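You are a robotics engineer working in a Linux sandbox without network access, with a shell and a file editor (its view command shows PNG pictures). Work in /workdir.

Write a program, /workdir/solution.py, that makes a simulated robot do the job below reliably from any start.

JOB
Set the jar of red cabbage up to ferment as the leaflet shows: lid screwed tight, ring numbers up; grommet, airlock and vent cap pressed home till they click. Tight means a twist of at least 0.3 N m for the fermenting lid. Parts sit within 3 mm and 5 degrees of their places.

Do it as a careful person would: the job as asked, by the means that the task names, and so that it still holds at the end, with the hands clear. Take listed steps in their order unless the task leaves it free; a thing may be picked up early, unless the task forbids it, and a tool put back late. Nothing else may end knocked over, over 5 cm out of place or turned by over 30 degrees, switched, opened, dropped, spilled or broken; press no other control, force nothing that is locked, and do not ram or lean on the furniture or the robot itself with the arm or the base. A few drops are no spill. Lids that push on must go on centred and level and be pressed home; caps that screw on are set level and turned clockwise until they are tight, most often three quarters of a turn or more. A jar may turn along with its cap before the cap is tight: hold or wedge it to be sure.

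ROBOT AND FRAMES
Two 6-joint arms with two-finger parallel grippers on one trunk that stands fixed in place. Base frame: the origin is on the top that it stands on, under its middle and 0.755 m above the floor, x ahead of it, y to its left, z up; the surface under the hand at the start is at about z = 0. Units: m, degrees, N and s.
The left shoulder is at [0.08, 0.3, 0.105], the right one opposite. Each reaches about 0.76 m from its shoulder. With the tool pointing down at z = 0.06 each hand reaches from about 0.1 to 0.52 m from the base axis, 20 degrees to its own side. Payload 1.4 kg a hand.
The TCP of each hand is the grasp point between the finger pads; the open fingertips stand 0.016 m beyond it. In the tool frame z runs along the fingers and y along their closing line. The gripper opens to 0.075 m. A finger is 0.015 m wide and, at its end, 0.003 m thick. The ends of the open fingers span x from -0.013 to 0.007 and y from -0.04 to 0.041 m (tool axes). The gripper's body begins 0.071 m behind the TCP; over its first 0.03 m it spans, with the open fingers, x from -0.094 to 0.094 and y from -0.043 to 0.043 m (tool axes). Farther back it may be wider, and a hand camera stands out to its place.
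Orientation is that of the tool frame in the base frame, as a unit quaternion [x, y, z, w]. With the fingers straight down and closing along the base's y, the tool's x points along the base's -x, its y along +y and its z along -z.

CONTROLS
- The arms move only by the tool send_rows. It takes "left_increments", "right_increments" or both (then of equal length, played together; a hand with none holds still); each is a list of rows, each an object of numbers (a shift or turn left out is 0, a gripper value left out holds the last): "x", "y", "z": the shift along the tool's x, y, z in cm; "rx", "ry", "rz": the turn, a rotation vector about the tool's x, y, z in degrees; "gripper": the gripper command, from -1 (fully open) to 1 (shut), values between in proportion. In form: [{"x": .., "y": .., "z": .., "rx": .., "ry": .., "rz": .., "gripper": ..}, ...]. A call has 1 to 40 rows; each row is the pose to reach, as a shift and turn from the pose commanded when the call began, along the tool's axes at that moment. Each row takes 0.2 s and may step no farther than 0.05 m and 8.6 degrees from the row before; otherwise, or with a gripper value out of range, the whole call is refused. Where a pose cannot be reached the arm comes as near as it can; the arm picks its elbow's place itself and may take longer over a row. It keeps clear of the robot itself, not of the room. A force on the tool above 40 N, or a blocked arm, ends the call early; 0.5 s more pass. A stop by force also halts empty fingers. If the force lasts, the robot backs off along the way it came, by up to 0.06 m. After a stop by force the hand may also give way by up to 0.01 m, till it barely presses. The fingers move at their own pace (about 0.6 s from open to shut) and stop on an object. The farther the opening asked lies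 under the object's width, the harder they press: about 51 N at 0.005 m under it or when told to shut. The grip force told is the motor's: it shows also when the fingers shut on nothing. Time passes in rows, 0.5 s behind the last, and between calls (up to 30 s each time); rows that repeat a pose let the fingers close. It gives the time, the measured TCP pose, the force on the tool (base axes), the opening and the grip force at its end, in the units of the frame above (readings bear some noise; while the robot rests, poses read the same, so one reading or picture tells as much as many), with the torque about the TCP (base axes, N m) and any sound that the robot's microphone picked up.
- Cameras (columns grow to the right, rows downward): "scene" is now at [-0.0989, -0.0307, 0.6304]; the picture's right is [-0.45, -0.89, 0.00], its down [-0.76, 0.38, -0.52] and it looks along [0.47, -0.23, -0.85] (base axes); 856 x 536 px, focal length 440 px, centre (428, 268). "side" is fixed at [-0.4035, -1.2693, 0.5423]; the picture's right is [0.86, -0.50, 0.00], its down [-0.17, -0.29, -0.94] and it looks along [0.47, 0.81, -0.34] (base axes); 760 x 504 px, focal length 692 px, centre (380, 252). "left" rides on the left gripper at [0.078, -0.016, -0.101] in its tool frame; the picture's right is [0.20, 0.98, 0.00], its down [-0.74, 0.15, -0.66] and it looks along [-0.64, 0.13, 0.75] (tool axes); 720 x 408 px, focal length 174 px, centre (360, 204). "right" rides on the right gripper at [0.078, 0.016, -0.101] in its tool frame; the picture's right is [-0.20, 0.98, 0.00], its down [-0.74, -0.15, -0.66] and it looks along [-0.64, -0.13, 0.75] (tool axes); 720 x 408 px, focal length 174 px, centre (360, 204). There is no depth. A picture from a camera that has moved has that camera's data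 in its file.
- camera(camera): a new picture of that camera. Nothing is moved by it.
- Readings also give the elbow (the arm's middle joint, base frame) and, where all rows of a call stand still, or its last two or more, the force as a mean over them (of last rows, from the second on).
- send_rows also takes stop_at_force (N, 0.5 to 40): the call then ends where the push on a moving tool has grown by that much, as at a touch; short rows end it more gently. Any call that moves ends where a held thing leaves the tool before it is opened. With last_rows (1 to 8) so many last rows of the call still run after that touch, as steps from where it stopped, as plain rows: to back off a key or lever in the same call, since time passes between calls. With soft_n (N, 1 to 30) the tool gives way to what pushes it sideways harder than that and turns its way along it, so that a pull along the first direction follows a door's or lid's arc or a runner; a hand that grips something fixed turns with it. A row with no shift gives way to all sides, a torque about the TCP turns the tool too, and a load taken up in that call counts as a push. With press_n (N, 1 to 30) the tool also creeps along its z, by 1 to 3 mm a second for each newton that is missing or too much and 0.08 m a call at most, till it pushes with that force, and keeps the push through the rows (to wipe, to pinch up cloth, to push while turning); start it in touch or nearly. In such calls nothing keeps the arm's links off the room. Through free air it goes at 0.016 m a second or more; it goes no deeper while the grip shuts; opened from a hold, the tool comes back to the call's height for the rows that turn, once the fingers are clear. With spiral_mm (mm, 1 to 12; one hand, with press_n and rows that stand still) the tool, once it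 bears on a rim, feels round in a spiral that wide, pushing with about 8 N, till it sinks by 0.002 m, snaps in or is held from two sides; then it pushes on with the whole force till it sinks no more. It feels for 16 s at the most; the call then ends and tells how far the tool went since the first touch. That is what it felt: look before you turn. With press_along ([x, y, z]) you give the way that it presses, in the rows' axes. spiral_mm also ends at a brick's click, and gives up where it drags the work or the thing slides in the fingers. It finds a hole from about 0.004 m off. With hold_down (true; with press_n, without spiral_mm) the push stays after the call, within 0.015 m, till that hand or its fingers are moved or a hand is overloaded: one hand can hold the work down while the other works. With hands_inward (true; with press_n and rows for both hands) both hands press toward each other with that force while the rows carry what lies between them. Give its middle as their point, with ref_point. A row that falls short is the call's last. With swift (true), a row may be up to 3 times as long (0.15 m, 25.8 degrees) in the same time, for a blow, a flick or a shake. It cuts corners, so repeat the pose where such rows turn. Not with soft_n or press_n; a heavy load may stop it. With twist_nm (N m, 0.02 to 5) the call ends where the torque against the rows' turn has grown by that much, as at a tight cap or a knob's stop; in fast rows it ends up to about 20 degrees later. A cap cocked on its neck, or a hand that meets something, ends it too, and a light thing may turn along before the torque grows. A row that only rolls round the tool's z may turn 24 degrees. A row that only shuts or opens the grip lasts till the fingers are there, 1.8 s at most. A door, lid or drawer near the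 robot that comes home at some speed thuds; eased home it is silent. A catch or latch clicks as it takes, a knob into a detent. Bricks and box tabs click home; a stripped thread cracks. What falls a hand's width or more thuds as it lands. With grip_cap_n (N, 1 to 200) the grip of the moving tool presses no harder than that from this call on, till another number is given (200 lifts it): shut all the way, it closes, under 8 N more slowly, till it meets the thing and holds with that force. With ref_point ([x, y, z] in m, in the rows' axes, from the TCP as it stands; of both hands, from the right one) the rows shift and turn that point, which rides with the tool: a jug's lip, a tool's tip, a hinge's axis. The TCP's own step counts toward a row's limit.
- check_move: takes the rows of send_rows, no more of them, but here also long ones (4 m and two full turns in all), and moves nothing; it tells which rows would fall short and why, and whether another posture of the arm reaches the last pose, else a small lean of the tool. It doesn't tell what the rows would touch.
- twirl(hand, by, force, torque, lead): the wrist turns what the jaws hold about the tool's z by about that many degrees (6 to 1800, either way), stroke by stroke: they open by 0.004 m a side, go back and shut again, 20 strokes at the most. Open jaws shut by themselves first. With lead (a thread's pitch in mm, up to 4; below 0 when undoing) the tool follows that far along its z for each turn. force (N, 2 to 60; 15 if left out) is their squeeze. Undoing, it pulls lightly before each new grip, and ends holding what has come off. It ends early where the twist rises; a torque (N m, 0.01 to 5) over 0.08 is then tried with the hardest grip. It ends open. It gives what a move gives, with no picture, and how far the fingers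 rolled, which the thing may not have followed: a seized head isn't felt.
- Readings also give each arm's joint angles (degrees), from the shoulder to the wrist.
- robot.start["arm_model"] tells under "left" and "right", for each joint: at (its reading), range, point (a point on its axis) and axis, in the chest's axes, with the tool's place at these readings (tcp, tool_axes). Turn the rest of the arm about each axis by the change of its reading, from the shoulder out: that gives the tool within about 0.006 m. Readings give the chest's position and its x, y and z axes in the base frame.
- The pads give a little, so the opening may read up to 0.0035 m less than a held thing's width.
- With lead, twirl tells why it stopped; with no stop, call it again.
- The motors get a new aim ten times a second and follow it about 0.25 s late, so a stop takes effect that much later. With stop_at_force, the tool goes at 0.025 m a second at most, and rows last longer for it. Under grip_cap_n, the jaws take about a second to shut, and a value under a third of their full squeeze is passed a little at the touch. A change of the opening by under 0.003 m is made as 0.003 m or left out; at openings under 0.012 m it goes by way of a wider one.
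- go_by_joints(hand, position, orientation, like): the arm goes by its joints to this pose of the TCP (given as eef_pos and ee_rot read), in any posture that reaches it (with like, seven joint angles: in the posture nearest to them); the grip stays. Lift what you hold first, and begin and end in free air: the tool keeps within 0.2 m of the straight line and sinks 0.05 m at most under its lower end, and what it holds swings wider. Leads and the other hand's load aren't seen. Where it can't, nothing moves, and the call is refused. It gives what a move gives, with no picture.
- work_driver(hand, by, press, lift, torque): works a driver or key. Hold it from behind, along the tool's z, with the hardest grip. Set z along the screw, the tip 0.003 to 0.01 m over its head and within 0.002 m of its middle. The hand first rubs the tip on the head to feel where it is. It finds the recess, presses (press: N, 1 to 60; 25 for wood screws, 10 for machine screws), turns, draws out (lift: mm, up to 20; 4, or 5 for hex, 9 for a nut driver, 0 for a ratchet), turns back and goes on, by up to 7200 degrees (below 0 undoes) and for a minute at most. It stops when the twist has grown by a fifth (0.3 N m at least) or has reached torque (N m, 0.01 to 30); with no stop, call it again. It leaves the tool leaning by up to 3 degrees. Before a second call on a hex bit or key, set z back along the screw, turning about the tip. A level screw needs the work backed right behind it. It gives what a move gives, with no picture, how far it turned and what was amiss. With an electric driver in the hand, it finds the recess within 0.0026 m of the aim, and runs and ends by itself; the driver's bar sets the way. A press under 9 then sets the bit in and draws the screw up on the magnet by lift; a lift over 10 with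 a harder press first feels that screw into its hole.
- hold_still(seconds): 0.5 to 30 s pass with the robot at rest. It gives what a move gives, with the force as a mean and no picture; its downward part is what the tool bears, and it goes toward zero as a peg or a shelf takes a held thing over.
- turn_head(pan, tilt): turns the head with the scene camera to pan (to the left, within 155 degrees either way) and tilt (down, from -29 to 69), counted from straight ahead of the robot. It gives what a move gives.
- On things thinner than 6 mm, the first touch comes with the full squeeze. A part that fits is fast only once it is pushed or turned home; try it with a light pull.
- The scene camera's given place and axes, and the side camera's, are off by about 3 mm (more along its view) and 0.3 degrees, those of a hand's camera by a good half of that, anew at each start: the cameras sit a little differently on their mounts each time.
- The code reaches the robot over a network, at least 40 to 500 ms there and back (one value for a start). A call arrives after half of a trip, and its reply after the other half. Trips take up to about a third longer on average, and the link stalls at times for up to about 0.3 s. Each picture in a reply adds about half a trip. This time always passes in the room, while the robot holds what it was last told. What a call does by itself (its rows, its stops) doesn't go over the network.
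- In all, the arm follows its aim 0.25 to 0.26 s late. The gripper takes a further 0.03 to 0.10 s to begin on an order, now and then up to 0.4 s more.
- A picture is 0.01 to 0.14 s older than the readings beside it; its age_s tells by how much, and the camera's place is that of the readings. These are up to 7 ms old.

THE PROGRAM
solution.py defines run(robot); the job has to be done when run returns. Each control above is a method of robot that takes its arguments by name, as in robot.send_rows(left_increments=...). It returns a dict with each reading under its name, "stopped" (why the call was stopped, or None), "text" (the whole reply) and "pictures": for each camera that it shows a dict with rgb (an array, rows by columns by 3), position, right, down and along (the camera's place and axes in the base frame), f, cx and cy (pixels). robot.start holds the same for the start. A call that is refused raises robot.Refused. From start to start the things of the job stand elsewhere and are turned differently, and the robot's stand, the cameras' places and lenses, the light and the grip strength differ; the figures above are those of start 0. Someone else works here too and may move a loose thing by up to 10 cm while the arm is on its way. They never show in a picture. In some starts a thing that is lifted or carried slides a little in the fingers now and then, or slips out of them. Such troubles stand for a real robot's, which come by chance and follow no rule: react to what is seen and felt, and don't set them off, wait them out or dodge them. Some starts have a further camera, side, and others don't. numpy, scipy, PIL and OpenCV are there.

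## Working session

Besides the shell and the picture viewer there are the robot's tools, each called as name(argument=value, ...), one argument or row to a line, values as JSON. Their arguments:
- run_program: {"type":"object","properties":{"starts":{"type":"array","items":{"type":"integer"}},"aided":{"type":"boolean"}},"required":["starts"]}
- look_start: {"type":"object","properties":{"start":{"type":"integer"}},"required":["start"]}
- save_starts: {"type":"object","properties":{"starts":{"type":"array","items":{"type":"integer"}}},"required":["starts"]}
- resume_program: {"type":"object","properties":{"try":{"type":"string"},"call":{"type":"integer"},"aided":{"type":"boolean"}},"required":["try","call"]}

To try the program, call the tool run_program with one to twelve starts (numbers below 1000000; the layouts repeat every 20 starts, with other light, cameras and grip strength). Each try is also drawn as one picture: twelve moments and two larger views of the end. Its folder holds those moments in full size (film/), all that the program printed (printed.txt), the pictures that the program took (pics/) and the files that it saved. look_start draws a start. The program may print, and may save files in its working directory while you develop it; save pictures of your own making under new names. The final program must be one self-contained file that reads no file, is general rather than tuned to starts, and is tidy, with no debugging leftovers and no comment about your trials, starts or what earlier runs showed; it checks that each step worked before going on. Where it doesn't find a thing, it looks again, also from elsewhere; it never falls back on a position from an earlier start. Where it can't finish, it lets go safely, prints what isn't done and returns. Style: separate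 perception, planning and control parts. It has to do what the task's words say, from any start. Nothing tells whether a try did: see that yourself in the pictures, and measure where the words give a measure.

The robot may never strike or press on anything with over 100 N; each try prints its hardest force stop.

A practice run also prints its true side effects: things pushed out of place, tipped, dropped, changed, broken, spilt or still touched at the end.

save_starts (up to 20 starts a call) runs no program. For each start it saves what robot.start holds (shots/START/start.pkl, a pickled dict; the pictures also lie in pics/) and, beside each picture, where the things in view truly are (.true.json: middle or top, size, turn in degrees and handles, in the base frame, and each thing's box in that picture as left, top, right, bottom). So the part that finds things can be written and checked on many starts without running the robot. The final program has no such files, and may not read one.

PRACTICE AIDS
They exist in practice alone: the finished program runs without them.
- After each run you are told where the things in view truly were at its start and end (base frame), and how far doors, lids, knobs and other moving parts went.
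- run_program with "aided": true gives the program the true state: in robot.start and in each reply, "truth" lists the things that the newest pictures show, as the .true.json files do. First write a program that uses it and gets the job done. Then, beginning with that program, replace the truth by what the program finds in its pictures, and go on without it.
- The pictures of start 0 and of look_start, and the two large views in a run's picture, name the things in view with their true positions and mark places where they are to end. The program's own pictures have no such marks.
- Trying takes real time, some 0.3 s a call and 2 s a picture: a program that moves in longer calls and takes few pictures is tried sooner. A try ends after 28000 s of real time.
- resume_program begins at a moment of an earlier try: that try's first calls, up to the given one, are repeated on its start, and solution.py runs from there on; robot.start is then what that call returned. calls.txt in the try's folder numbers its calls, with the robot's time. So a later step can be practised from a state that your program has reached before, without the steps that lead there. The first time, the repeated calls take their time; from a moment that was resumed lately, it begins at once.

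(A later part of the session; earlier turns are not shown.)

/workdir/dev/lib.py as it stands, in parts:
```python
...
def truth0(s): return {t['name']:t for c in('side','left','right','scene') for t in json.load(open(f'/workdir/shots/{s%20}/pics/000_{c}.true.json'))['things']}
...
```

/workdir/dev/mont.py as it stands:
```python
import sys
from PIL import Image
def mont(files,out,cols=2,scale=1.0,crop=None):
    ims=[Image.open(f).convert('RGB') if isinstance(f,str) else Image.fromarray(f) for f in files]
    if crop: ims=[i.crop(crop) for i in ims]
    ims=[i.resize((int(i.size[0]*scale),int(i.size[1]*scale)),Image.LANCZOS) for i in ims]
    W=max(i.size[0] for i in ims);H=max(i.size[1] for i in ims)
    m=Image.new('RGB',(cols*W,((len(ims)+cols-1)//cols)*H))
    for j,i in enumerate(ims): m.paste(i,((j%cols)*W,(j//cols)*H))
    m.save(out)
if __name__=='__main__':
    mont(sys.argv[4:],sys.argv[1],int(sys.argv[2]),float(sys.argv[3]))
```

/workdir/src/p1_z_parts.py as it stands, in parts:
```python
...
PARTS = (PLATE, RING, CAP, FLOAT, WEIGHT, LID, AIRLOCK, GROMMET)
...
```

```bash
cd /workdir && cat dev/hooks.py dev/build.sh dev/sum.sh dev/sec.sh dev/lib.py dev/t24.py dev/mock.py dev/t18.py
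```

```text
# ---- dev hooks
import pickle as _pk, time as _time
np.set_printoptions(linewidth=200,precision=2,suppress=True)
_LOG=[]; _TRUTH={}; _txt=open('log.txt','w'); _G={'calls':0,'tag':'survey','rows':[],'n':0}
def say(*a): print(*a,file=_txt,flush=True)
_call=Rig.call
def _c(self,control,**k):
    _G['calls']+=1
    r=_call(self,control,**k)
    if 'clock' in r: _G['moved']=_G['calls']
    for t in r.get('truth',[]) or []: _TRUTH[t['name']]=dict(t,at=_G['calls'])
    if r.get('stopped'): say('STOPPED',r['stopped'])
    for key in r:
        if key not in self.robot.start and key not in('pictures',) and 'mean force' not in key and 'joints allow' not in key and key!='taken': say('  key',key,r[key])
    for w in ('click','thud','crack','sound'):
        if w in r.get('text',''): say('  SOUND',[l for l in r['text'].split('\n') if w in l]); break
    return r
Rig.call=_c
_look=Rig.look
_pf=open('log.pkl','wb')
def _l(self,camera,things=(),picture=None):
    p=picture or self.picture(camera)
    v=_look(self,camera,things,p)
    p=dict(p); p['rgb']=cv2.imencode('.png',p['rgb'],[cv2.IMWRITE_PNG_COMPRESSION,1])[1]
    v.n=len(_LOG); _LOG.append(1)
    _pk.dump(dict(tag=_G['tag'],cam=camera,pic=p,last={k:x for k,x in self.readings.items() if k not in('pictures','text','truth')},truth=dict(_TRUTH),T=v.T,cov=v.cov,fit=v.fit,base=self.sight.base,
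        gain=np.median(self.sight.gains[camera],0) if self.sight.gains[camera] else 1,states={k:m.state.copy() for k,m in self.sight.models.items()},blocks=[(b.corners,b.planes) for b in v.blocks]),_pf); _pf.flush()
    if v.fit<0.6: say('  pic',v.n,camera,'fit %.2f'%v.fit)
    return v
Rig.look=_l
def begin(room):
    _G['room']=room; st=room.rig.robot.start
    _pk.dump({k:v for k,v in st.items() if k!='pictures'},open('start.pkl','wb'))
    for t in st.get('truth',[]) or []: _TRUTH[t['name']]=dict(t,at=0)
def _key(r): return '%.1f_%.4f_%.4f'%(r['clock'],r['left_eef_pos'][0],r['right_eef_pos'][0])
def save_state():
    room=_G['room']; rig=room.rig; st=rig.robot.start
    d=dict(start={k:st[k] for k in('arm_model','chest position')},pictures={c:st['pictures'][c] for c in SIDES},base=rig.sight.base,gains=rig.sight.gains,
        models={k:{a:getattr(m,a) for a in('state','cov','seen_at') if hasattr(m,a)} for k,m in rig.sight.models.items()},
        hands={k:{a:getattr(h,a) for a in('aim','bias','way','load','lost')} for k,h in rig.hands.items()},calls=_G.get('moved',0),truth=_TRUTH,
        loose={p.name:(s.T,s.cov) for p,s in room.loose.items()},placed={p.name:(s.T,s.cov) for p,s in room.placed.items()})
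    _pk.dump(d,open('state_%s.pkl'%_key(rig.readings),'wb'))
_prepare=prepare
def prepare(robot):
    if robot.start['clock']<1: return _prepare(robot)
    import glob
    num=lambda k: np.array([float(x) for x in k.split('_')])*(.002,1,1)
    f=min(glob.glob('/workdir/runs/*/state_*.pkl'),key=lambda f: norm(num(f.split('state_')[1][:-4])-num(_key(robot.start))))
    say('resumed',_key(robot.start),f); d=_pk.load(open(f,'rb'))
    robot.start.update(d['start']); robot.start['pictures']=d['pictures']; rig=Rig(robot); S=rig.sight; S.base,S.gains=d['base'],d['gains']
    S.models={l.name:ArmModel(S.arms[l.name],S.base,l.told) for l in S.lenses.values()}; S.models['scene']=HeadModel(S.base)
    for k,x in d['models'].items(): S.models[k].__dict__.update(x)
    for k,x in d['hands'].items(): rig.hands[k].__dict__.update(x)
    room=Room(rig); P={p.name:p for p in(*PARTS,JAR)}; _G['calls']=d['calls']; _TRUTH.update(d['truth'])
    room.loose,room.placed=({P[n]:Sighting(P[n],*x) for n,x in d[k].items()} for k in('loose','placed'))
    begin(room); return room
def mark(step):
    _G['tag']=step.part.name; _G['rows']=[]; _G['n']=LEAFLET.index(step)+1; save_state()
    say('==',step.part.name,'t=%.0f'%_G['room'].rig.readings['clock'],'resume at',_G.get('moved',0),'cpu %.0f'%_time.process_time())
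def in_tool(tool,goal):
    d=difference(tool,goal); return np.r_[goal[:3,:3].T@d[:3]/MM,goal[:3,:3].T@d[3:]/DEG]
def tell(s):
    out='%s q%.2f (m%.2f s%.2f sh%.1f) at %s tilt %.1f'%(s.part.name.split()[-1],s.quality,s.match,s.sharp,s.shown,np.round(s.place/MM,1),angle_between(s.axis,UP)/DEG)
    t=_TRUTH.get({'jar':'jar of red cabbage'}.get(s.part.name,s.part.name)); b=_TRUTH.get('fermenting board')
    if t and b and s.part is not JAR: out+=' | true %s tilt %s%s'%(np.round((np.array(t['centre'])-np.r_[b['centre'][:2],0])/MM),t['tilt'],'' if t['at']>=_G['calls']-2 else ' (old)')
    return out
def _crop(v,ss,size=230):
    c=v.project(ss[0].place[None])[0]; r=max(ss[0].part.shape.reach*1.45,.028)*v.focal/v.depth(ss[0].place)*max(1,norm(ss[0].place-v.eye)/v.depth(ss[0].place))**.7
    sc=size/2/r; up=unit(v.project(ss[0].place[None]+UP*1e-3)[0]-c); R=np.array([[-up[1],up[0]],[-up[0],-up[1]]])*sc
    M=np.c_[R,size/2-R@c]
    im=cv2.warpAffine((np.clip(v.image/255,0,1)**.75*255).astype(np.uint8),M,(size,size),flags=cv2.INTER_CUBIC)
    for q,col in zip(ss,[(255,0,255)]+[(0,255,255)]*9):
        P=q.part.shape.outline(q.T,v.eye)[0]; ok=v.sees(P,[o.solid for o in ss if o is not q])
        for p in v.project(P[ok])@M[:,:2].T+M[:,2]: cv2.circle(im,(int(p[0]*16),int(p[1]*16)),11,col,-1,cv2.LINE_AA,4)
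    return im
_ff=open('fits.pkl','wb')
def note(label,ss,expected=None):
    vs={}
    for s in ss:
        for e in getattr(s,'edges',[]): vs.setdefault(e.view.n,e.view)
    say(' ',label,'c%d'%_G['calls'],'pics',list(vs),tell(ss[0]),*(['moved',in_tool(ss[0].seen@turn(Z,0),expected)[:5]] if expected is not None else []))
    if ss[1:]: say('      ',*['%s s%.2f sh%.1f'%(s.part.name.split()[-1],s.sharp,s.shown)+(str(np.round(s.place/MM,1)) if s.part is PLATE else '') for s in ss[1:]],'cam',np.round(difference(ss[0].seen,ss[0].T)[:3]/MM,1))
    _pk.dump(dict(label=label,tag=_G['tag'],parts=[(s.part.name,s.T,s.quality) for s in ss],views={n:v.T for n,v in vs.items()}),_ff); _ff.flush()
    for n,v in list(vs.items())[:1 if label=='look' else 2]:
        im=_crop(v,ss); cv2.putText(im,'%s %d'%(label,n),(3,14),0,.45,(255,255,0),1); _G['rows'].append(im)
    ims=_G['rows'][-30:]; ims=ims+[np.zeros_like(ims[0])]*(-len(ims)%6) if ims else []
    if ims: cv2.imwrite('ov%d.jpg'%_G['n'],np.vstack([np.hstack(ims[i:i+6]) for i in range(0,len(ims),6)])[...,::-1])
def truly(part):
    t=_TRUTH.get(part.name); b=_TRUTH.get('fermenting board')
    return 'true %s tilt %s%s'%(np.round((np.array(t['centre'])-np.r_[b['centre'][:2],0])/MM),t['tilt'],'' if t['at']>=_G['calls']-2 else ' (old)') if t and b else ''
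def finish():
    room=_G.get('room')
    if room:
        room.rig.picture('scene'); say('== end t=%.0f cpu %.0f calls %d'%(room.rig.readings['clock'],_time.process_time(),_G['calls']))
        for st in LEAFLET: say('  FINAL',st.part.name,truly(st.part))
_run=run
def run(robot):
    try: _run(robot)
    except Exception as e:
        import traceback; say(traceback.format_exc()); print('CRASH',repr(e)[:80])
#!/bin/bash
# build.sh [extra files]: concatenates src + extras into solution.py
cd /workdir; cat src/p*.py "$@" > solution.py; python3 -m py_compile solution.py && wc -l solution.py
#!/bin/bash
# sum.sh NNN : troubles and final offsets of a batch
for d in /workdir/runs/$1_*; do echo "--- $(basename $d) $(grep '^== end' $d/log.txt)"; grep -E "^==|TROUBLE|LOST|Trace|Error|thud|crack|sunk|setting" $d/log.txt | grep -v SOUND | awk '/^==/{t=$0;next}{if(t){split(t,a," t=");print " ["a[1]" t="a[2]"]";t=""} print}' | sed 's/; the commanded pose is now the measured one//' | cut -c1-${2:-150}
grep FINAL $d/log.txt | sed -E 's/.*true \[ *(-?[0-9]+)\. +(-?[0-9]+)\. +(-?[0-9]+)\.\] tilt ([0-9]+).*/\1,\2,\3t\4/' | xargs echo "  final"; done
#!/bin/bash
# sec.sh run pattern : prints one step's section of the log
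awk -v p="$2" '/^== /{on=($0 ~ p)} on' /workdir/runs/$1/log.txt | cut -c1-${3:-170}
import glob,pickle,json,sys,time,os
exec(''.join(open(f).read() for f in sorted(glob.glob('/workdir/src/p*.py'))))
sys.path.insert(0,'/workdir/dev')
from mont import mont
np.set_printoptions(linewidth=200,precision=3,suppress=True)
def rd(l,h): return pose(l[h+'_eef_pos'],Rotation.from_quat(l[h+'_ee_rot']).as_matrix())
def start(s): return pickle.load(open(f'/workdir/shots/{s%20}/start.pkl','rb'))
def truth0(s): return {t['name']:t for c in('side','left','right','scene') for t in json.load(open(f'/workdir/shots/{s%20}/pics/000_{c}.true.json'))['things']}
def draw(v,curves=(),scale=1,crop=None,blocks=False,gamma=1):
    im=cv2.resize((np.clip(v.image/255,0,1)**gamma*255).astype(np.uint8),None,fx=scale,fy=scale,interpolation=cv2.INTER_CUBIC)
    if blocks:
        for b in v.blocks:
            if v.depth(b.corners).min()>0.005:
                cv2.polylines(im,[cv2.convexHull(np.clip((v.project(b.corners)+.5)*scale,-1e4,1e4).astype(np.int32))],True,(0,255,255),1)
    for P,col in curves:
        P=np.asarray(P)
        if len(P)==0: continue
        uv=v.project(P[v.depth(P)>0.01]) if P.shape[1]==3 else P
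        for p in (uv+0.5)*scale-0.5:
            if np.abs(p).max()<1e4: cv2.circle(im,(int(round(p[0]*16)),int(round(p[1]*16))),10,col,-1,cv2.LINE_AA,4)
    if crop is not None:
        c=(np.array(crop)*scale).astype(int); im=cv2.copyMakeBorder(im,600,600,600,600,cv2.BORDER_CONSTANT)[c[1]+600:c[3]+600,c[0]+600:c[2]+600]
    return im
def filepic(path):
    from PIL import Image
    d=json.load(open(path[:-4]+'.json')); d['rgb']=np.array(Image.open(path).convert('RGB')); return d
def load(run):
    f=open(f'/workdir/runs/{run}/log.pkl','rb'); L=[]
    while True:
        try: e=pickle.load(f)
        except Exception: break
        e['pic']['rgb']=cv2.imdecode(e['pic']['rgb'],1); L.append(e)
    return L
def replay(run,upto=None):
    """views of a logged run, localised anew"""
    st=pickle.load(open(f'/workdir/runs/{run}/start.pkl','rb')); L=load(run)[:upto]
    arms={h:Arm(st['arm_model'][h],np.array([0,0,.105])) for h in SIDES}
    S=Sight(arms,{c:filepic(f'/workdir/runs/{run}/pics/000_{c}.png') for c in SIDES}); S.anchor(filepic(f'/workdir/runs/{run}/pics/000_scene.png')); V=[]
    for e in L:
        J={h:arms[h].joints_for(rd(e['last'],h)) for h in SIDES}
        v=S.view(e['cam'],e['pic'],J,{h:e['last'][h+'_grip_width'] for h in SIDES}); v.e=e; v.tag=e['tag']; v.run=run; V.append(v)
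        v.tools={h:S.models[h].tool(J[h]) for h in SIDES}; del e['pic']
    return S,V
def tw(v,name):
    t=v.e['truth']; return np.array(t[name]['centre'])-np.r_[t['fermenting board']['centre'][:2],0]
RUNS=['014_start25','014_start32','014_start36','014_start29','014_start31','014_start22','009_start0']
from lib import *
def fits(run):
    f=open(f'/workdir/runs/{run}/fits.pkl','rb'); F=[]
    while True:
        try: F.append(pickle.load(f))
        except Exception: return F
def mk(e,T):
    v=View(e['cam'],e['pic']); v.T=T; v.image=v.image*e['gain']; v.blocks=[Block(*b) for b in e['blocks']]; v.e=e; v.cov=e['cov']; v.fit=e['fit']; return v
def sunk_float(views,T):
    steps=np.transpose(grid(*[np.arange(-4,4.1,0.4)*MM]*2,np.arange(-3,3.1,0.75)*MM))
    score,count=0,1e-9
    for view in views:
        points,runs,outs,outer=FLOAT.shape.outline(T,view.eye)
        used=outer&view.sees(points)&(points[:,Z]>T[2,3]-6*MM)
        at,normal=view.across(points[used],runs[used],outs[used])
        smooth=cv2.GaussianBlur(view.image,(0,0),0.7)+6
        yellow=np.log(smooth[...,:2].mean(-1)/smooth[...,2])
        band=1.0*MM*view.focal/view.depth(T[:3,3])
        moved=view.project(points[used]+steps[:,None])
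        fall=view.sample(yellow,moved-band*normal)-view.sample(yellow,moved+band*normal)
        score,count=score+np.clip(fall,-0.1,0.15).sum(1),count+used.sum()
    return steps[score.argmax()],score.max()/count
if __name__=='__main__':
  ims=[]
  for run in sys.argv[1:]:
    L=load(run); F=[f for f in fits(run) if f['tag']=='airlock float' and f['label']=='inspect']
    for f in F:
        V=[mk(L[n],T) for n,T in f['views'].items()]
        s,q=sunk_float(V,home(FLOAT)); print(run,s/MM,'%.3f'%q,tw(V[0],'airlock float')/MM,V[0].e['truth']['airlock float']['tilt'])
        for v in V:
            c=v.project(home(FLOAT)[None,:3,3])[0]; r=.028*v.focal/v.depth(home(FLOAT)[:3,3]); P=FLOAT.shape.outline(pose(s)@home(FLOAT),v.eye)
            ims.append(cv2.resize(draw(v,[(P[0][P[3]],(255,0,255))],scale=4,crop=(c[0]-r,c[1]-r,c[0]+r,c[1]+r)),(260,260)))
    f=[f for f in fits(run) if f['tag']=='airlock float' and f['label']=='measure'][0]
    V=[mk(L[n],T) for n,T in f['views'].items()]; s,q=sunk_float(V,home(FLOAT)); print('   empty',s/MM,'%.3f'%q)
  ims+=[np.zeros_like(ims[0])]*(-len(ims)%6)
  cv2.imwrite('/workdir/v/a.png',np.vstack([np.hstack(ims[i:i+6]) for i in range(0,len(ims),6)])[...,::-1])
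"""dry run of the job's logic: python3 dev/mock.py layout fault_rate seed [v]"""
import sys,glob,pickle,json,time
exec(''.join(open(f).read() for f in sorted(glob.glob('/workdir/src/p*.py'))))
np.set_printoptions(linewidth=200,precision=1,suppress=True)
L,RATE,SEED=int(sys.argv[1]),float(sys.argv[2]),int(sys.argv[3]); V=len(sys.argv)>4; rng=np.random.default_rng(SEED)
def say(*a):
    if V or str(a[0]).startswith(('TROUBLE','FAULT','==','  setting','  LOST')): print(*a,flush=True)
note=begin=lambda *a:None
tell=lambda s:np.round(s.place/MM); truly=lambda p:str(np.round(W[p][:3,3]/MM)); in_tool=lambda a,b:''
def mark(step): say('==',step.part.name,'calls',R.n); R.step=step
def finish(): print('END calls',R.n,np.array([norm((W[p]-home(p))[:3,3])/MM for p in STEP_OF]),'turn %.0f'%(R.turn/DEG),'snapped',len(R.snapped),'min gap %.0f'%(R.gap/MM))
st=pickle.load(open(f'/workdir/shots/{L}/start.pkl','rb'))
t={t['name']:t for c in('side','left','right','scene') for f in glob.glob(f'/workdir/shots/{L}/pics/000_{c}.true.json') for t in json.load(open(f))['things']}
b=np.array(t['fermenting board']['centre'])*(1,1,0)
def true_pose(t):
    c=np.array(t['centre'])-b; tilt=t['tilt']*DEG
    if tilt>1: return along_axis(c,np.r_[-np.sin(tilt)*np.array([np.cos(t['yaw']*DEG),np.sin(t['yaw']*DEG)]),np.cos(tilt)])
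    be=np.abs(c[:2])-BOARD_HALF; return along_axis(c,UP*np.cos(tilt)+np.eye(3)[be.argmax()]*np.sign(c)*np.sin(tilt))
W={p:true_pose(t[p.name]) for p in PARTS}
FRICTION=FRICTION*1e-3; _ST=STIFFNESS
def fault(k): return rng.uniform()<RATE*k
def scatter(p):
    for _ in range(99):
        spot=np.r_[rng.uniform(-100,100),rng.uniform(-290,290),0]*MM
        if norm(spot)>.12 and all(norm((W[o][:3,3]-spot)[:2])>.07 for o in W if o is not p): break
    g=ways_to_rest(p,spot); W[p]=g[rng.integers(len(g))].T
class Robot:
    class Refused(Exception): pass
    def __init__(s):
        s.start=st; s.r={k:v for k,v in st.items() if k!='pictures'}; s.n=0; s.held={}; s.turn=0; s.snapped=set(); s.gap=1; s.step=None
        s.cmd={h:pose(st[h+'_eef_pos'],Rotation.from_quat(st[h+'_ee_rot']).as_matrix()) for h in SIDES}
    def put(s,h,T):
        s.r=dict(s.r,**{h+'_eef_pos':T[:3,3].copy(),h+'_ee_rot':Rotation.from_matrix(T[:3,:3]).as_quat()},stopped=None,heard=None); s.n+=1
    def camera(s,camera): s.n+=1; return {'pictures':{camera:st['pictures'][camera]}}
    def turn_head(s,**k): return s.r
    def go_by_joints(s,hand,position,orientation):
        s.cmd[hand]=pose(position,Rotation.from_quat(orientation).as_matrix()); s.put(hand,s.cmd[hand]); return s.r
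    def send_rows(s,grip_cap_n=None,**k):
        (key,rows),=k.items(); h=key.split('_')[0]; hand=RIG.hands[h]; last=np.eye(4); assert 0<len(rows)<=40
        for r in rows:
            T=pose(np.array([r['x'],r['y'],r['z']])/100,spin(np.array([r['rx'],r['ry'],r['rz']])*DEG)); d=difference(T,last); last=T
            assert np.isfinite(T).all()
            if norm(d[:3])>.05 or norm(d[3:])>8.6*DEG: print('REFUSED',norm(d[:3]),norm(d[3:])/DEG); raise s.Refused('step')
        before=hand.tool; T=s.cmd[h]=s.cmd[h]@last; s.put(h,T); RIG.readings=s.r; g=rows[-1].get('gripper'); p=s.step and s.step.part
        if h in s.held:
            if g is None and fault(.01) and not s.step.engaged(home(s.step.base),W[p]): say('FAULT slide'); s.held[h]=s.held[h]@turn(Y,rng.normal()*10*DEG)@pose((0,0,-2*MM))
            W[p]=hand.tool@s.held[h]; o=s.step.offset(home(s.step.base),W[p])
            if norm(o[:2])<.012:
                floor=s.step.seat+(np.clip(1-s.turn/(520*DEG),0,1)*6*MM if p is LID else 0) if not fault(.1) or s.step.engaged(home(s.step.base),before@s.held[h]) else s.step.entry
                if o[2]<floor: s.put(h,pose(UP*(floor-o[2]))@T); RIG.readings=s.r; W[p]=hand.tool@s.held[h]
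                if p is LID and o[2]<-.004: s.turn-=difference(hand.tool,before)[5]; s.r[h+'_moment']=np.array([0,0,.13+max(0,s.turn-520*DEG)*2.5]); s.r[h+'_wrist_force']=np.zeros(3)
            elif g is None and fault(.03): say('FAULT slip'); del s.held[h]; scatter(p); s.r.update({'stopped':'left the tool',h+'_grip_width':0.0})
        if g is not None:
            w=(1-g)/2*.075
            if g<1 and s.held.pop(h,None) is not None and W[p][2,3]<.06: W[p]=rested(Sighting(p,W[p],LOOSE)).T
            if g<1 and p is FLOAT and s.step.engaged(home(AIRLOCK),W[p]): W[p]=home(p)
            if g==1 and h in s.held: w=s.r[h+'_grip_width']
            elif g==1 and p and norm(W[p][:3,3]-hand.tool[:3,3])<.06 and not fault(.05):
                w=round((s.r[h+'_grip_width']-WIDTH[0])*0+WIDTH[0],4); s.held[h]=inverse(hand.tool)@W[p]
            s.r[h+'_grip_width']=w
        elif fault(.003): say('FAULT stop'); s.r['stopped']='force'; s.cmd[h]=hand.arm.forward(hand.q)
        if hand.load.any() and getattr(s,'force',0)>18 and p not in s.snapped and not fault(.2): s.snapped.add(p); s.r['heard']='snap'
        if ROOM: s.gap=min(s.gap,hand.body.gaps(hand.q,[o for o in ROOM.obstacles(hand,p,s.step and s.step.base) if o is not BOARD and o is not JAR_WALL and o is not CABBAGE])[0,:-1].min())
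        return s.r
R=Robot(); ROOM=None; WIDTH=[0]
_take=Room.take
def take(self,hand,part,hold,width): WIDTH[0]=width; return _take(self,hand,part,hold,width)
Room.take=take
_push=Work.push
def push(self,f): R.force=f; _push(self,f); R.force=0
Work.push=push
_follow=Hand.follow
def follow(self,*a,**k):
    global STIFFNESS
    STIFFNESS=_ST*1e6
    try: _follow(self,*a,**k)
    finally: STIFFNESS=_ST
Hand.follow=follow
_press=Hand.press
def press(self,q,point,force): self.follow(q[None],self.model.torques(q,point,force))
Hand.press=press
def anchor(self,picture):
    self.base=pose(-b); self.models={h:ArmModel(self.arms[h],self.base,self.lenses[h].told) for h in SIDES}; self.models['scene']=HeadModel(self.base); return True
Sight.anchor=anchor
_ri=Room.__init__
def ri(self,rig):
    global RIG,ROOM; _ri(self,rig); RIG,ROOM=rig,self
Room.__init__=ri
def view(self,name,picture,joints,openings,things=()):
    v=View(name,picture); v.T,v.cov=self.models[name].predict(v.told if name=='scene' else joints[name]); v.fit=1; return v
Sight.view=view
def seen(p,q=.8,noise=.4):
    s=Sighting(p,nudged(W[p],rng.normal(size=6)*np.repeat([noise*MM,noise*DEG],3)),LOOSE); s.match=s.sharp=q; s.shown=2; return s
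def search(part,views,*a,**k): return None if fault(.2) else seen(part)
def look_over(known,view,earlier,others):
    if fault(.1) and W[known.part][2,3]<.06: say('FAULT moved'); scatter(known.part)
    return seen(known.part,.8 if norm(W[known.part][:3,3]-known.place)<.01 else .1)
sunk_float=lambda views: W[FLOAT] if norm((W[FLOAT]-home(FLOAT))[:3,3])<.004 else None
def gauge(guess,marks,views,others): return [seen(guess.part,.8 if norm(W[guess.part][:3,3]-guess.place)<.015 and not fault(.03) else .1)]+[seen(PLATE) if m.part is PLATE else m for m in marks]
exec(open('/workdir/dev/mock_more.py').read())
t0=time.time(); run(R); print('%.0f s'%(time.time()-t0))
from lib import *
def say(*a): pass
def true_pose(t,b):
    c=np.array(t['centre'])-b; tilt=t['tilt']*DEG
    if tilt>1: return along_axis(c,np.r_[np.sin(tilt)*np.array([np.cos(t['yaw']*DEG),np.sin(t['yaw']*DEG)])*SIGN,np.cos(tilt)])
    be=np.abs(c[:2])-BOARD_HALF; return along_axis(c,UP*np.cos(tilt)+np.eye(3)[be.argmax()]*np.sign(c)*np.sin(tilt))
SIGN=-1
def world(s):
    st=start(s); t=truth0(s); b=np.array(t['fermenting board']['centre'])*(1,1,0); base=pose(-b)
    models={h:ArmModel(Arm(st['arm_model'][h],np.array([0,0,.105])),base,View(h,st['pictures'][h]).told) for h in SIDES}
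    return st,base,models,{p:true_pose(t[p.name],b) for p in PARTS if p.name in t}
def show(g,step): return '%s%4d c%.1f o%d'%(g.side[0],round(np.arctan2(-g.hold[0,2],-g.hold[2,2])/DEG),g.cost,(g.opening-g.width)*1e3+.5)+('' if g.width==step.width else ' w%d'%(g.width*1e3))
if __name__=='__main__':
  for s in map(int,sys.argv[1:]):
    st,base,models,loose=world(s); stack={JAR:home(JAR)}; line=f'{s:2d}'; t0=time.time()
    for step in LEAFLET:
        T=loose.pop(step.part,None)
        obs=[BOARD,HOLDER,CABBAGE,JAR_WALL,*SOCKETS,*BACKDROP,HEAD_POST.moved(base)]+[Solid(p.shape,x) for p,x in (*loose.items(),*stack.items())]
        g=None if T is None else plan_transfer(models,step,T,stack[step.base],obs)
        line+=' %s:'%step.part.name.split()[-1][:2]
        if g: line+=show(g,step)
        else:
            t1=time.time(); g=plan_shifting(models,step,T,stack[step.base],obs)
            line+='[SHIFT %s'%(show(g,step) if g else 'NONE')
            if g: w=plan_setting_down(models,step,g,stack[step.base],obs); R=w.tool@w.hold; line+=' to %s %s c%.1f'%(np.round(R[:3,3]/MM),np.round(R[:3,2],1),w.cost)
            line+=' %.0fs]'%(time.time()-t1)
        stack[step.part]=home(step.part)
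        if step.part in(GROMMET,CAP):
            g=plan_pressing(models,step,home(step.part),obs[:7+1]+[Solid(p.shape,x) for p,x in stack.items() if p not in (step.part,step.base)]); line+='(P '+(show(g,step)[:11]+' F%.0f'%strength(models[g.side],g.tool,apply(g.hold,[(0,0,step.part.shape.height/2)])[0]) if g else 'NONE')+')'
    print(line,'%.0fs'%(time.time()-t0),flush=True)
```

```bash
cd /workdir && ls runs | tail -30; ls runs/026_start77; ls shots; dev/sum.sh 026 | cut -c1-220 | head -120
```

```text
018_start9
019_start9
020_start9
021_start9
022_start9
023_start11
024_start41
024_start45
024_start46
024_start48
024_start51
024_start52
025_start41
025_start45
025_start46
025_start48
025_start51
025_start52
026_start60
026_start62
026_start63
026_start64
026_start67
026_start69
026_start70
026_start73
026_start74
026_start75
026_start76
026_start77
calls.txt
film
film.png
fits.pkl
log.pkl
log.txt
ov1.jpg
ov2.jpg
ov3.jpg
ov4.jpg
ov5.jpg
ov6.jpg
pics
printed.txt
solution.py
start.pkl
state_142.4_0.2988_0.1809.pkl
state_274.2_0.3065_0.2354.pkl
state_324.8_0.2846_0.2947.pkl
state_33.5_0.2484_0.2487.pkl
state_414.5_0.2990_0.3004.pkl
state_85.4_0.2228_0.3080.pkl
0
1
10
11
12
13
14
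15
16
17
18
19
2
3
4
5
6
7
8
9
--- 026_start60 == end t=718 cpu 58 calls 417
 [== airlock float t=548 resume at 317 cpu 42]
    sunk float 0.091 [0.8 0.8 0. ]
  final 1,-2,113t0 1,-1,111t0 0,0,146t0 -1,0,165t0 0,0,171t0 0,0,203t0 0,0,212t0 0,0,239t0
--- 026_start62 == end t=639 cpu 56 calls 433
 [== airlock float t=490 resume at 337 cpu 40]
    sunk float 0.098 [ 0.8   0.4  -0.75]
  final 0,1,113t0 0,1,111t0 0,0,146t0 -1,0,164t0 0,0,171t0 0,0,203t0 1,0,212t0 0,0,239t0
--- 026_start63 == end t=770 cpu 58 calls 432
 [== airlock float t=593 resume at 333 cpu 42]
    sunk float 0.073 [-0.8  1.6  0. ]
  final 1,1,113t0 0,1,111t0 0,0,146t0 -1,0,164t0 0,0,171t0 0,0,203t0 -1,2,212t0 0,0,239t0
--- 026_start64 == end t=1174 cpu 122 calls 470
 [== grommet t=480 resume at 233 cpu 31]
TROUBLE a pose is out of the arm's reach true [ -91. -255.   21.] tilt 0
 [== airlock t=648 resume at 306 cpu 40]
TROUBLE no hand can take the airlock true [97. -1. 28.] tilt 90
TROUBLE no hand can take the airlock true [97. -1. 28.] tilt 90
TROUBLE no hand can take the airlock true [97. -1. 28.] tilt 90
TROUBLE no hand can take the airlock true [97. -1. 28.] tilt 90
TROUBLE no hand can take the airlock true [97. -1. 28.] tilt 90
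TROUBLE no hand can take the airlock true [97. -1. 28.] tilt 90
TROUBLE no hand can take the airlock true [97. -1. 28.] tilt 90
  final 0,0,113t0 1,0,111t0 0,0,146t0 1,1,164t0 0,0,171t0 97,-1,28t90 101,-85,26t0 54,-224,18t0
--- 026_start67 == end t=826 cpu 69 calls 507
 [== day counter ring t=366 resume at 239 cpu 27]
TROUBLE right hand out of reach, approached as far as the arm can true [-130. -124.   14.] tilt 21
 [== airlock float t=610 resume at 382 cpu 45]
    sunk float 0.094 [ 0.4 -0.   0. ]
  final 1,1,113t0 2,1,111t0 0,0,146t0 0,0,164t0 0,0,171t0 0,0,203t0 1,0,212t0 0,0,239t0
--- 026_start69 == end t=661 cpu 56 calls 424
 [== airlock float t=497 resume at 325 cpu 40]
    sunk float 0.100 [0.8  0.4  0.75]
  final 2,-2,113t0 2,-2,111t0 0,0,146t0 -1,0,164t0 0,0,172t0 0,0,204t0 2,0,214t0 0,0,240t0
--- 026_start70 == end t=945 cpu 105 calls 511
 [== airlock t=463 resume at 288 cpu 34]
  setting down at [-60. 140.  27.] [0.87 0.5  0.  ] cost 4.0
 [== airlock float t=635 resume at 355 cpu 77]
    sunk float 0.062 [-0.  -0.4  0. ]
 [== vent cap t=688 resume at 388 cpu 83]
TROUBLE no hand can take the vent cap true [ -42. -257.   18.] tilt 0
TROUBLE no hand can take the vent cap true [ -42. -257.   18.] tilt 0
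  final 0,-1,113t0 1,-1,111t0 0,0,146t0 0,0,164t0 0,0,171t0 0,0,203t0 1,0,212t0 0,0,239t0
--- 026_start73 == end t=812 cpu 54 calls 408
 [== airlock float t=613 resume at 311 cpu 38]
    sunk float 0.080 [-0.4  0.4  0. ]
  final 0,1,113t0 0,0,111t0 0,0,146t0 -1,0,165t0 0,0,171t0 0,0,203t0 -1,1,212t0 0,0,239t0
--- 026_start74 == end t=340 cpu 28 calls 208
 [== day counter ring t=283 resume at 178 cpu 22]
TROUBLE there is no spot for the day counter ring true [103. -18.  75.] tilt 0
TROUBLE there is no spot for the day counter ring true [103. -18.  75.] tilt 0
TROUBLE there is no spot for the day counter ring true [103. -18.  75.] tilt 0
TROUBLE there is no spot for the day counter ring true [104. -18.  75.] tilt 0
TROUBLE there is no spot for the day counter ring true [104. -18.  75.] tilt 0
TROUBLE there is no spot for the day counter ring true [104. -18.  75.] tilt 0
TROUBLE there is no spot for the day counter ring true [104. -18.  75.] tilt 0
  final 2,1,113t0 2,0,111t0 0,0,146t0 104,-18,76t0 25,-205,21t0 -37,-278,28t90 7,-156,26t0 -118,-224,18t0
--- 026_start75 == end t=942 cpu 73 calls 540
 [== day counter ring t=346 resume at 211 cpu 24]
TROUBLE the day counter ring is not seen in the hand true [  6.   6. 216.] tilt 6
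  setting down at [-40. 200.  17.] [-0. -0.  1.] cost 3.3
 [== airlock float t=639 resume at 365 cpu 47]
    sunk float 0.086 [ 0.8 -0.   0. ]
 [== vent cap t=709 resume at 412 cpu 56]
TROUBLE the vent cap could not be approached true [ -35. -334.    6.] tilt 0
  final 0,1,113t0 0,1,111t0 0,0,146t0 0,0,164t0 0,0,171t0 0,0,203t0 0,1,212t0 0,0,239t0
--- 026_start76 == end t=1023 cpu 79 calls 500
 [== airlock float t=585 resume at 342 cpu 40]
TROUBLE no hand can take the airlock float true [-139. -248.   10.] tilt 90
TROUBLE no hand can take the airlock float true [-139. -248.   10.] tilt 90
TROUBLE no hand can take the airlock float true [-139. -248.   10.] tilt 90
TROUBLE no hand can take the airlock float true [-139. -248.   10.] tilt 90
TROUBLE no hand can take the airlock float true [-139. -248.   10.] tilt 90
TROUBLE no hand can take the airlock float true [-139. -248.   10.] tilt 90
TROUBLE no hand can take the airlock float true [-139. -248.   10.] tilt 90
  final 0,1,113t0 0,1,111t0 0,0,146t0 0,0,164t0 0,0,171t0 0,0,203t0 -139,-248,10t90 3,-210,18t0
--- 026_start77 == end t=606 cpu 52 calls 379
 [== airlock t=414 resume at 275 cpu 36]
TROUBLE the airlock does not sit right to be pressed true [  0.   0. 209.] tilt 180
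TROUBLE the airlock is nowhere to be seen true [  0.   0. 209.] tilt 180
  final 0,0,113t0 0,-1,111t0 0,0,146t0 0,1,164t0 0,0,171t0 0,0,209t180 63,-98,26t0 -119,-117,18t0
```

View /workdir/runs/026_start64/film.png

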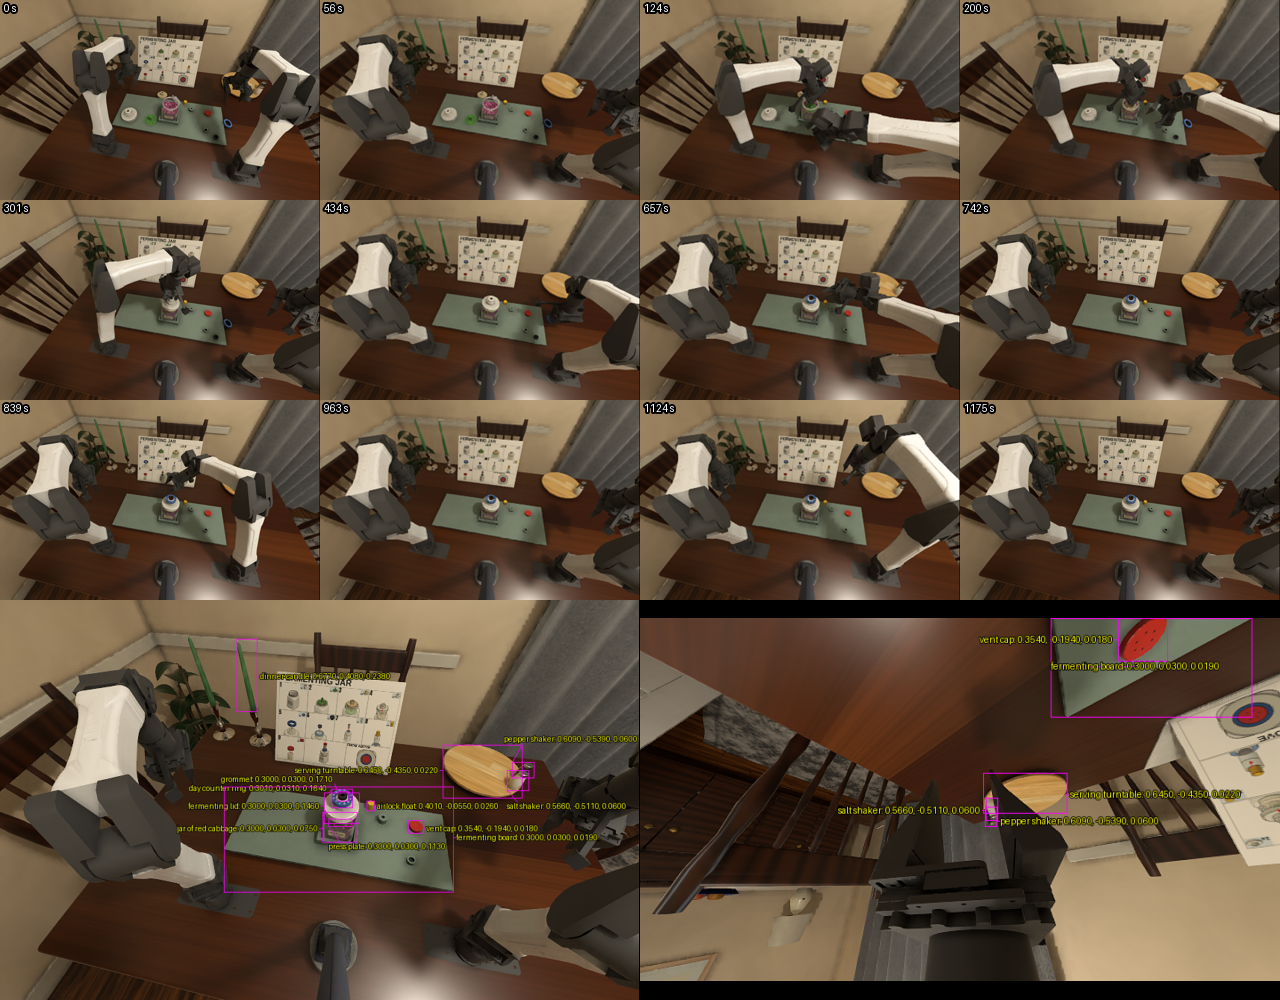

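```bash
cd /workdir && python3 - <<'E'
import sys; sys.path.insert(0,'dev')
from lib import *
for s in range(20):
    t=truth0(s); b=np.array(t['fermenting board']['centre'])*(1,1,0)
    print(s,'board',np.round(b[:2]*1e3),t['fermenting board'].get('yaw'),' '.join('%s(%d,%d,%d t%d)'%(p.name.split()[-1][:3],*np.round((np.array(t[p.name]['centre'])-b)*1e3),t[p.name]['tilt']) for p in PARTS if p.name in t))
print(list(t))
print(t['airlock'])
E
```

```text
0 board [ 300. -170.] -90.0 pla(-137,209,29 t15) rin(-12,-316,15 t24) cap(126,-30,15 t31) flo(-99,-187,26 t0) wei(59,99,28 t0) lid(5,305,37 t0) air(-54,-457,16 t90) gro(-79,27,21 t0)
1 board [300. -70.] -90.0 pla(-101,118,33 t0) rin(-3,-200,17 t0) cap(-86,-279,18 t0) flo(-99,-218,26 t0) wei(104,171,28 t0) lid(-68,274,37 t0) air(100,-149,28 t90) gro(-14,-128,21 t0)
2 board [300.  30.] -90.0 pla(143,-12,28 t13) rin(82,-253,17 t0) cap(-40,-88,18 t0) flo(-119,-56,26 t0) wei(102,131,28 t0) lid(-79,293,37 t0) air(-15,-217,28 t90) gro(-44,-293,21 t0)
3 board [300. -70.] -90.0 pla(-22,138,33 t0) rin(-116,-172,17 t0) cap(46,-250,18 t0) flo(24,-175,26 t0) wei(101,173,28 t0) lid(-101,257,37 t0) air(113,-235,28 t90) gro(15,-103,21 t0)
4 board [300.  30.] -90.0 pla(-51,101,33 t0) rin(9,-331,12 t15) cap(54,-224,18 t0) flo(101,-85,26 t0) wei(149,69,22 t12) lid(-44,231,37 t0) air(115,-24,28 t90) gro(-91,-255,21 t0)
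5 board [300. -70.] -90.0 pla(-104,71,33 t0) rin(94,-18,17 t0) cap(-34,-228,18 t0) flo(136,-130,14 t0) wei(86,99,28 t0) lid(-45,262,37 t0) air(27,-180,28 t90) gro(-139,-65,9 t0)
6 board [250. -20.] -90.0 pla(-117,186,33 t0) rin(-91,-245,17 t0) cap(73,-263,18 t0) flo(-25,-211,26 t0) wei(140,126,23 t14) lid(13,325,34 t13) air(3,-104,28 t90) gro(134,-87,11 t90)
7 board [300. -70.] -90.0 pla(-55,135,33 t0) rin(-129,-124,14 t21) cap(95,-34,18 t0) flo(12,-196,26 t0) wei(129,54,25 t19) lid(-67,249,37 t0) air(183,-146,16 t90) gro(-114,-57,21 t0)
8 board [300. -70.] -90.0 pla(-128,232,31 t21) rin(4,-111,17 t0) cap(81,-298,18 t0) flo(-64,-227,26 t0) wei(136,74,24 t15) lid(-5,292,37 t0) air(-46,100,28 t90) gro(80,-65,21 t0)
9 board [300. -20.] -90.0 pla(-97,80,33 t0) rin(-54,-164,17 t0) cap(89,-65,18 t0) flo(-70,-262,26 t0) wei(145,192,22 t13) lid(-19,212,37 t0) air(-204,-30,16 t90) gro(-89,-56,21 t0)
10 board [300.  30.] -90.0 pla(-85,137,33 t0) rin(114,-104,17 t0) cap(-42,-257,18 t0) flo(58,-279,26 t0) wei(128,187,26 t19) lid(-43,329,33 t12) air(-97,-19,28 t90) gro(67,-223,21 t0)
11 board [250. -70.] -90.0 pla(-100,211,33 t0) rin(126,-130,15 t24) cap(137,-254,12 t20) flo(-102,-295,26 t0) wei(135,137,24 t16) lid(0,245,37 t0) air(79,-404,16 t90) gro(56,-172,21 t0)
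12 board [300. 130.] -90.0 pla(-103,67,33 t0) rin(-87,-282,17 t0) cap(70,-302,18 t0) flo(-145,-161,10 t88) wei(118,74,28 t0) lid(-47,206,37 t0) air(94,-219,28 t90) gro(-136,-53,9 t0)
13 board [300. -70.] -90.0 pla(-116,237,33 t0) rin(124,-252,16 t26) cap(41,-316,15 t30) flo(21,-249,26 t0) wei(111,175,28 t0) lid(-79,133,37 t0) air(144,-188,19 t95) gro(71,-174,21 t0)
14 board [300. 130.] -90.0 pla(-55,135,33 t0) rin(103,-18,17 t0) cap(-118,-224,18 t0) flo(7,-156,26 t0) wei(51,230,28 t0) lid(-88,237,37 t0) air(-38,-281,28 t90) gro(25,-205,21 t0)
15 board [300. -70.] -90.0 pla(-118,235,33 t0) rin(102,-47,17 t0) cap(-35,-334,6 t0) flo(59,-224,26 t0) wei(88,111,28 t0) lid(8,304,37 t0) air(-43,-149,28 t90) gro(65,-174,21 t0)
16 board [300.  30.] -90.0 pla(-15,-113,33 t0) rin(111,-173,17 t0) cap(3,-210,18 t0) flo(-139,-248,10 t90) wei(100,123,28 t0) lid(-20,284,37 t0) air(76,-294,28 t91) gro(140,-42,9 t0)
17 board [300. -20.] -90.0 pla(-106,201,33 t0) rin(-25,-160,17 t0) cap(-119,-117,18 t0) flo(63,-98,26 t0) wei(127,199,26 t20) lid(6,304,37 t0) air(143,-90,20 t96) gro(-46,-290,21 t0)
18 board [300.  30.] -90.0 pla(10,-152,33 t0) rin(-90,-94,17 t0) cap(124,-191,16 t36) flo(-92,-3,26 t0) wei(113,79,28 t0) lid(-66,294,37 t0) air(109,-293,28 t90) gro(-104,-195,21 t0)
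19 board [250. -20.] -90.0 pla(-112,216,33 t0) rin(101,-103,17 t0) cap(-26,-323,13 t22) flo(133,-38,14 t0) wei(19,107,28 t0) lid(0,245,37 t0) air(93,-284,28 t91) gro(-91,-236,21 t0)
['press plate', 'stoneware weight', 'day counter ring', 'airlock float', 'fermenting lid', 'grommet', 'airlock', 'vent cap', 'candlestick', 'dinner candle', 'jar of red cabbage', 'leaflet', 'serving turntable', 'fermenting board']
{'name': 'airlock', 'centre': [0.343, -0.304, 0.028], 'size': [0.032, 0.032, 0.077], 'yaw': -14.0, 'tilt': 91, 'foot_top_z': [0.005, 0.052], 'box': [535, 220, 577, 239]}
```

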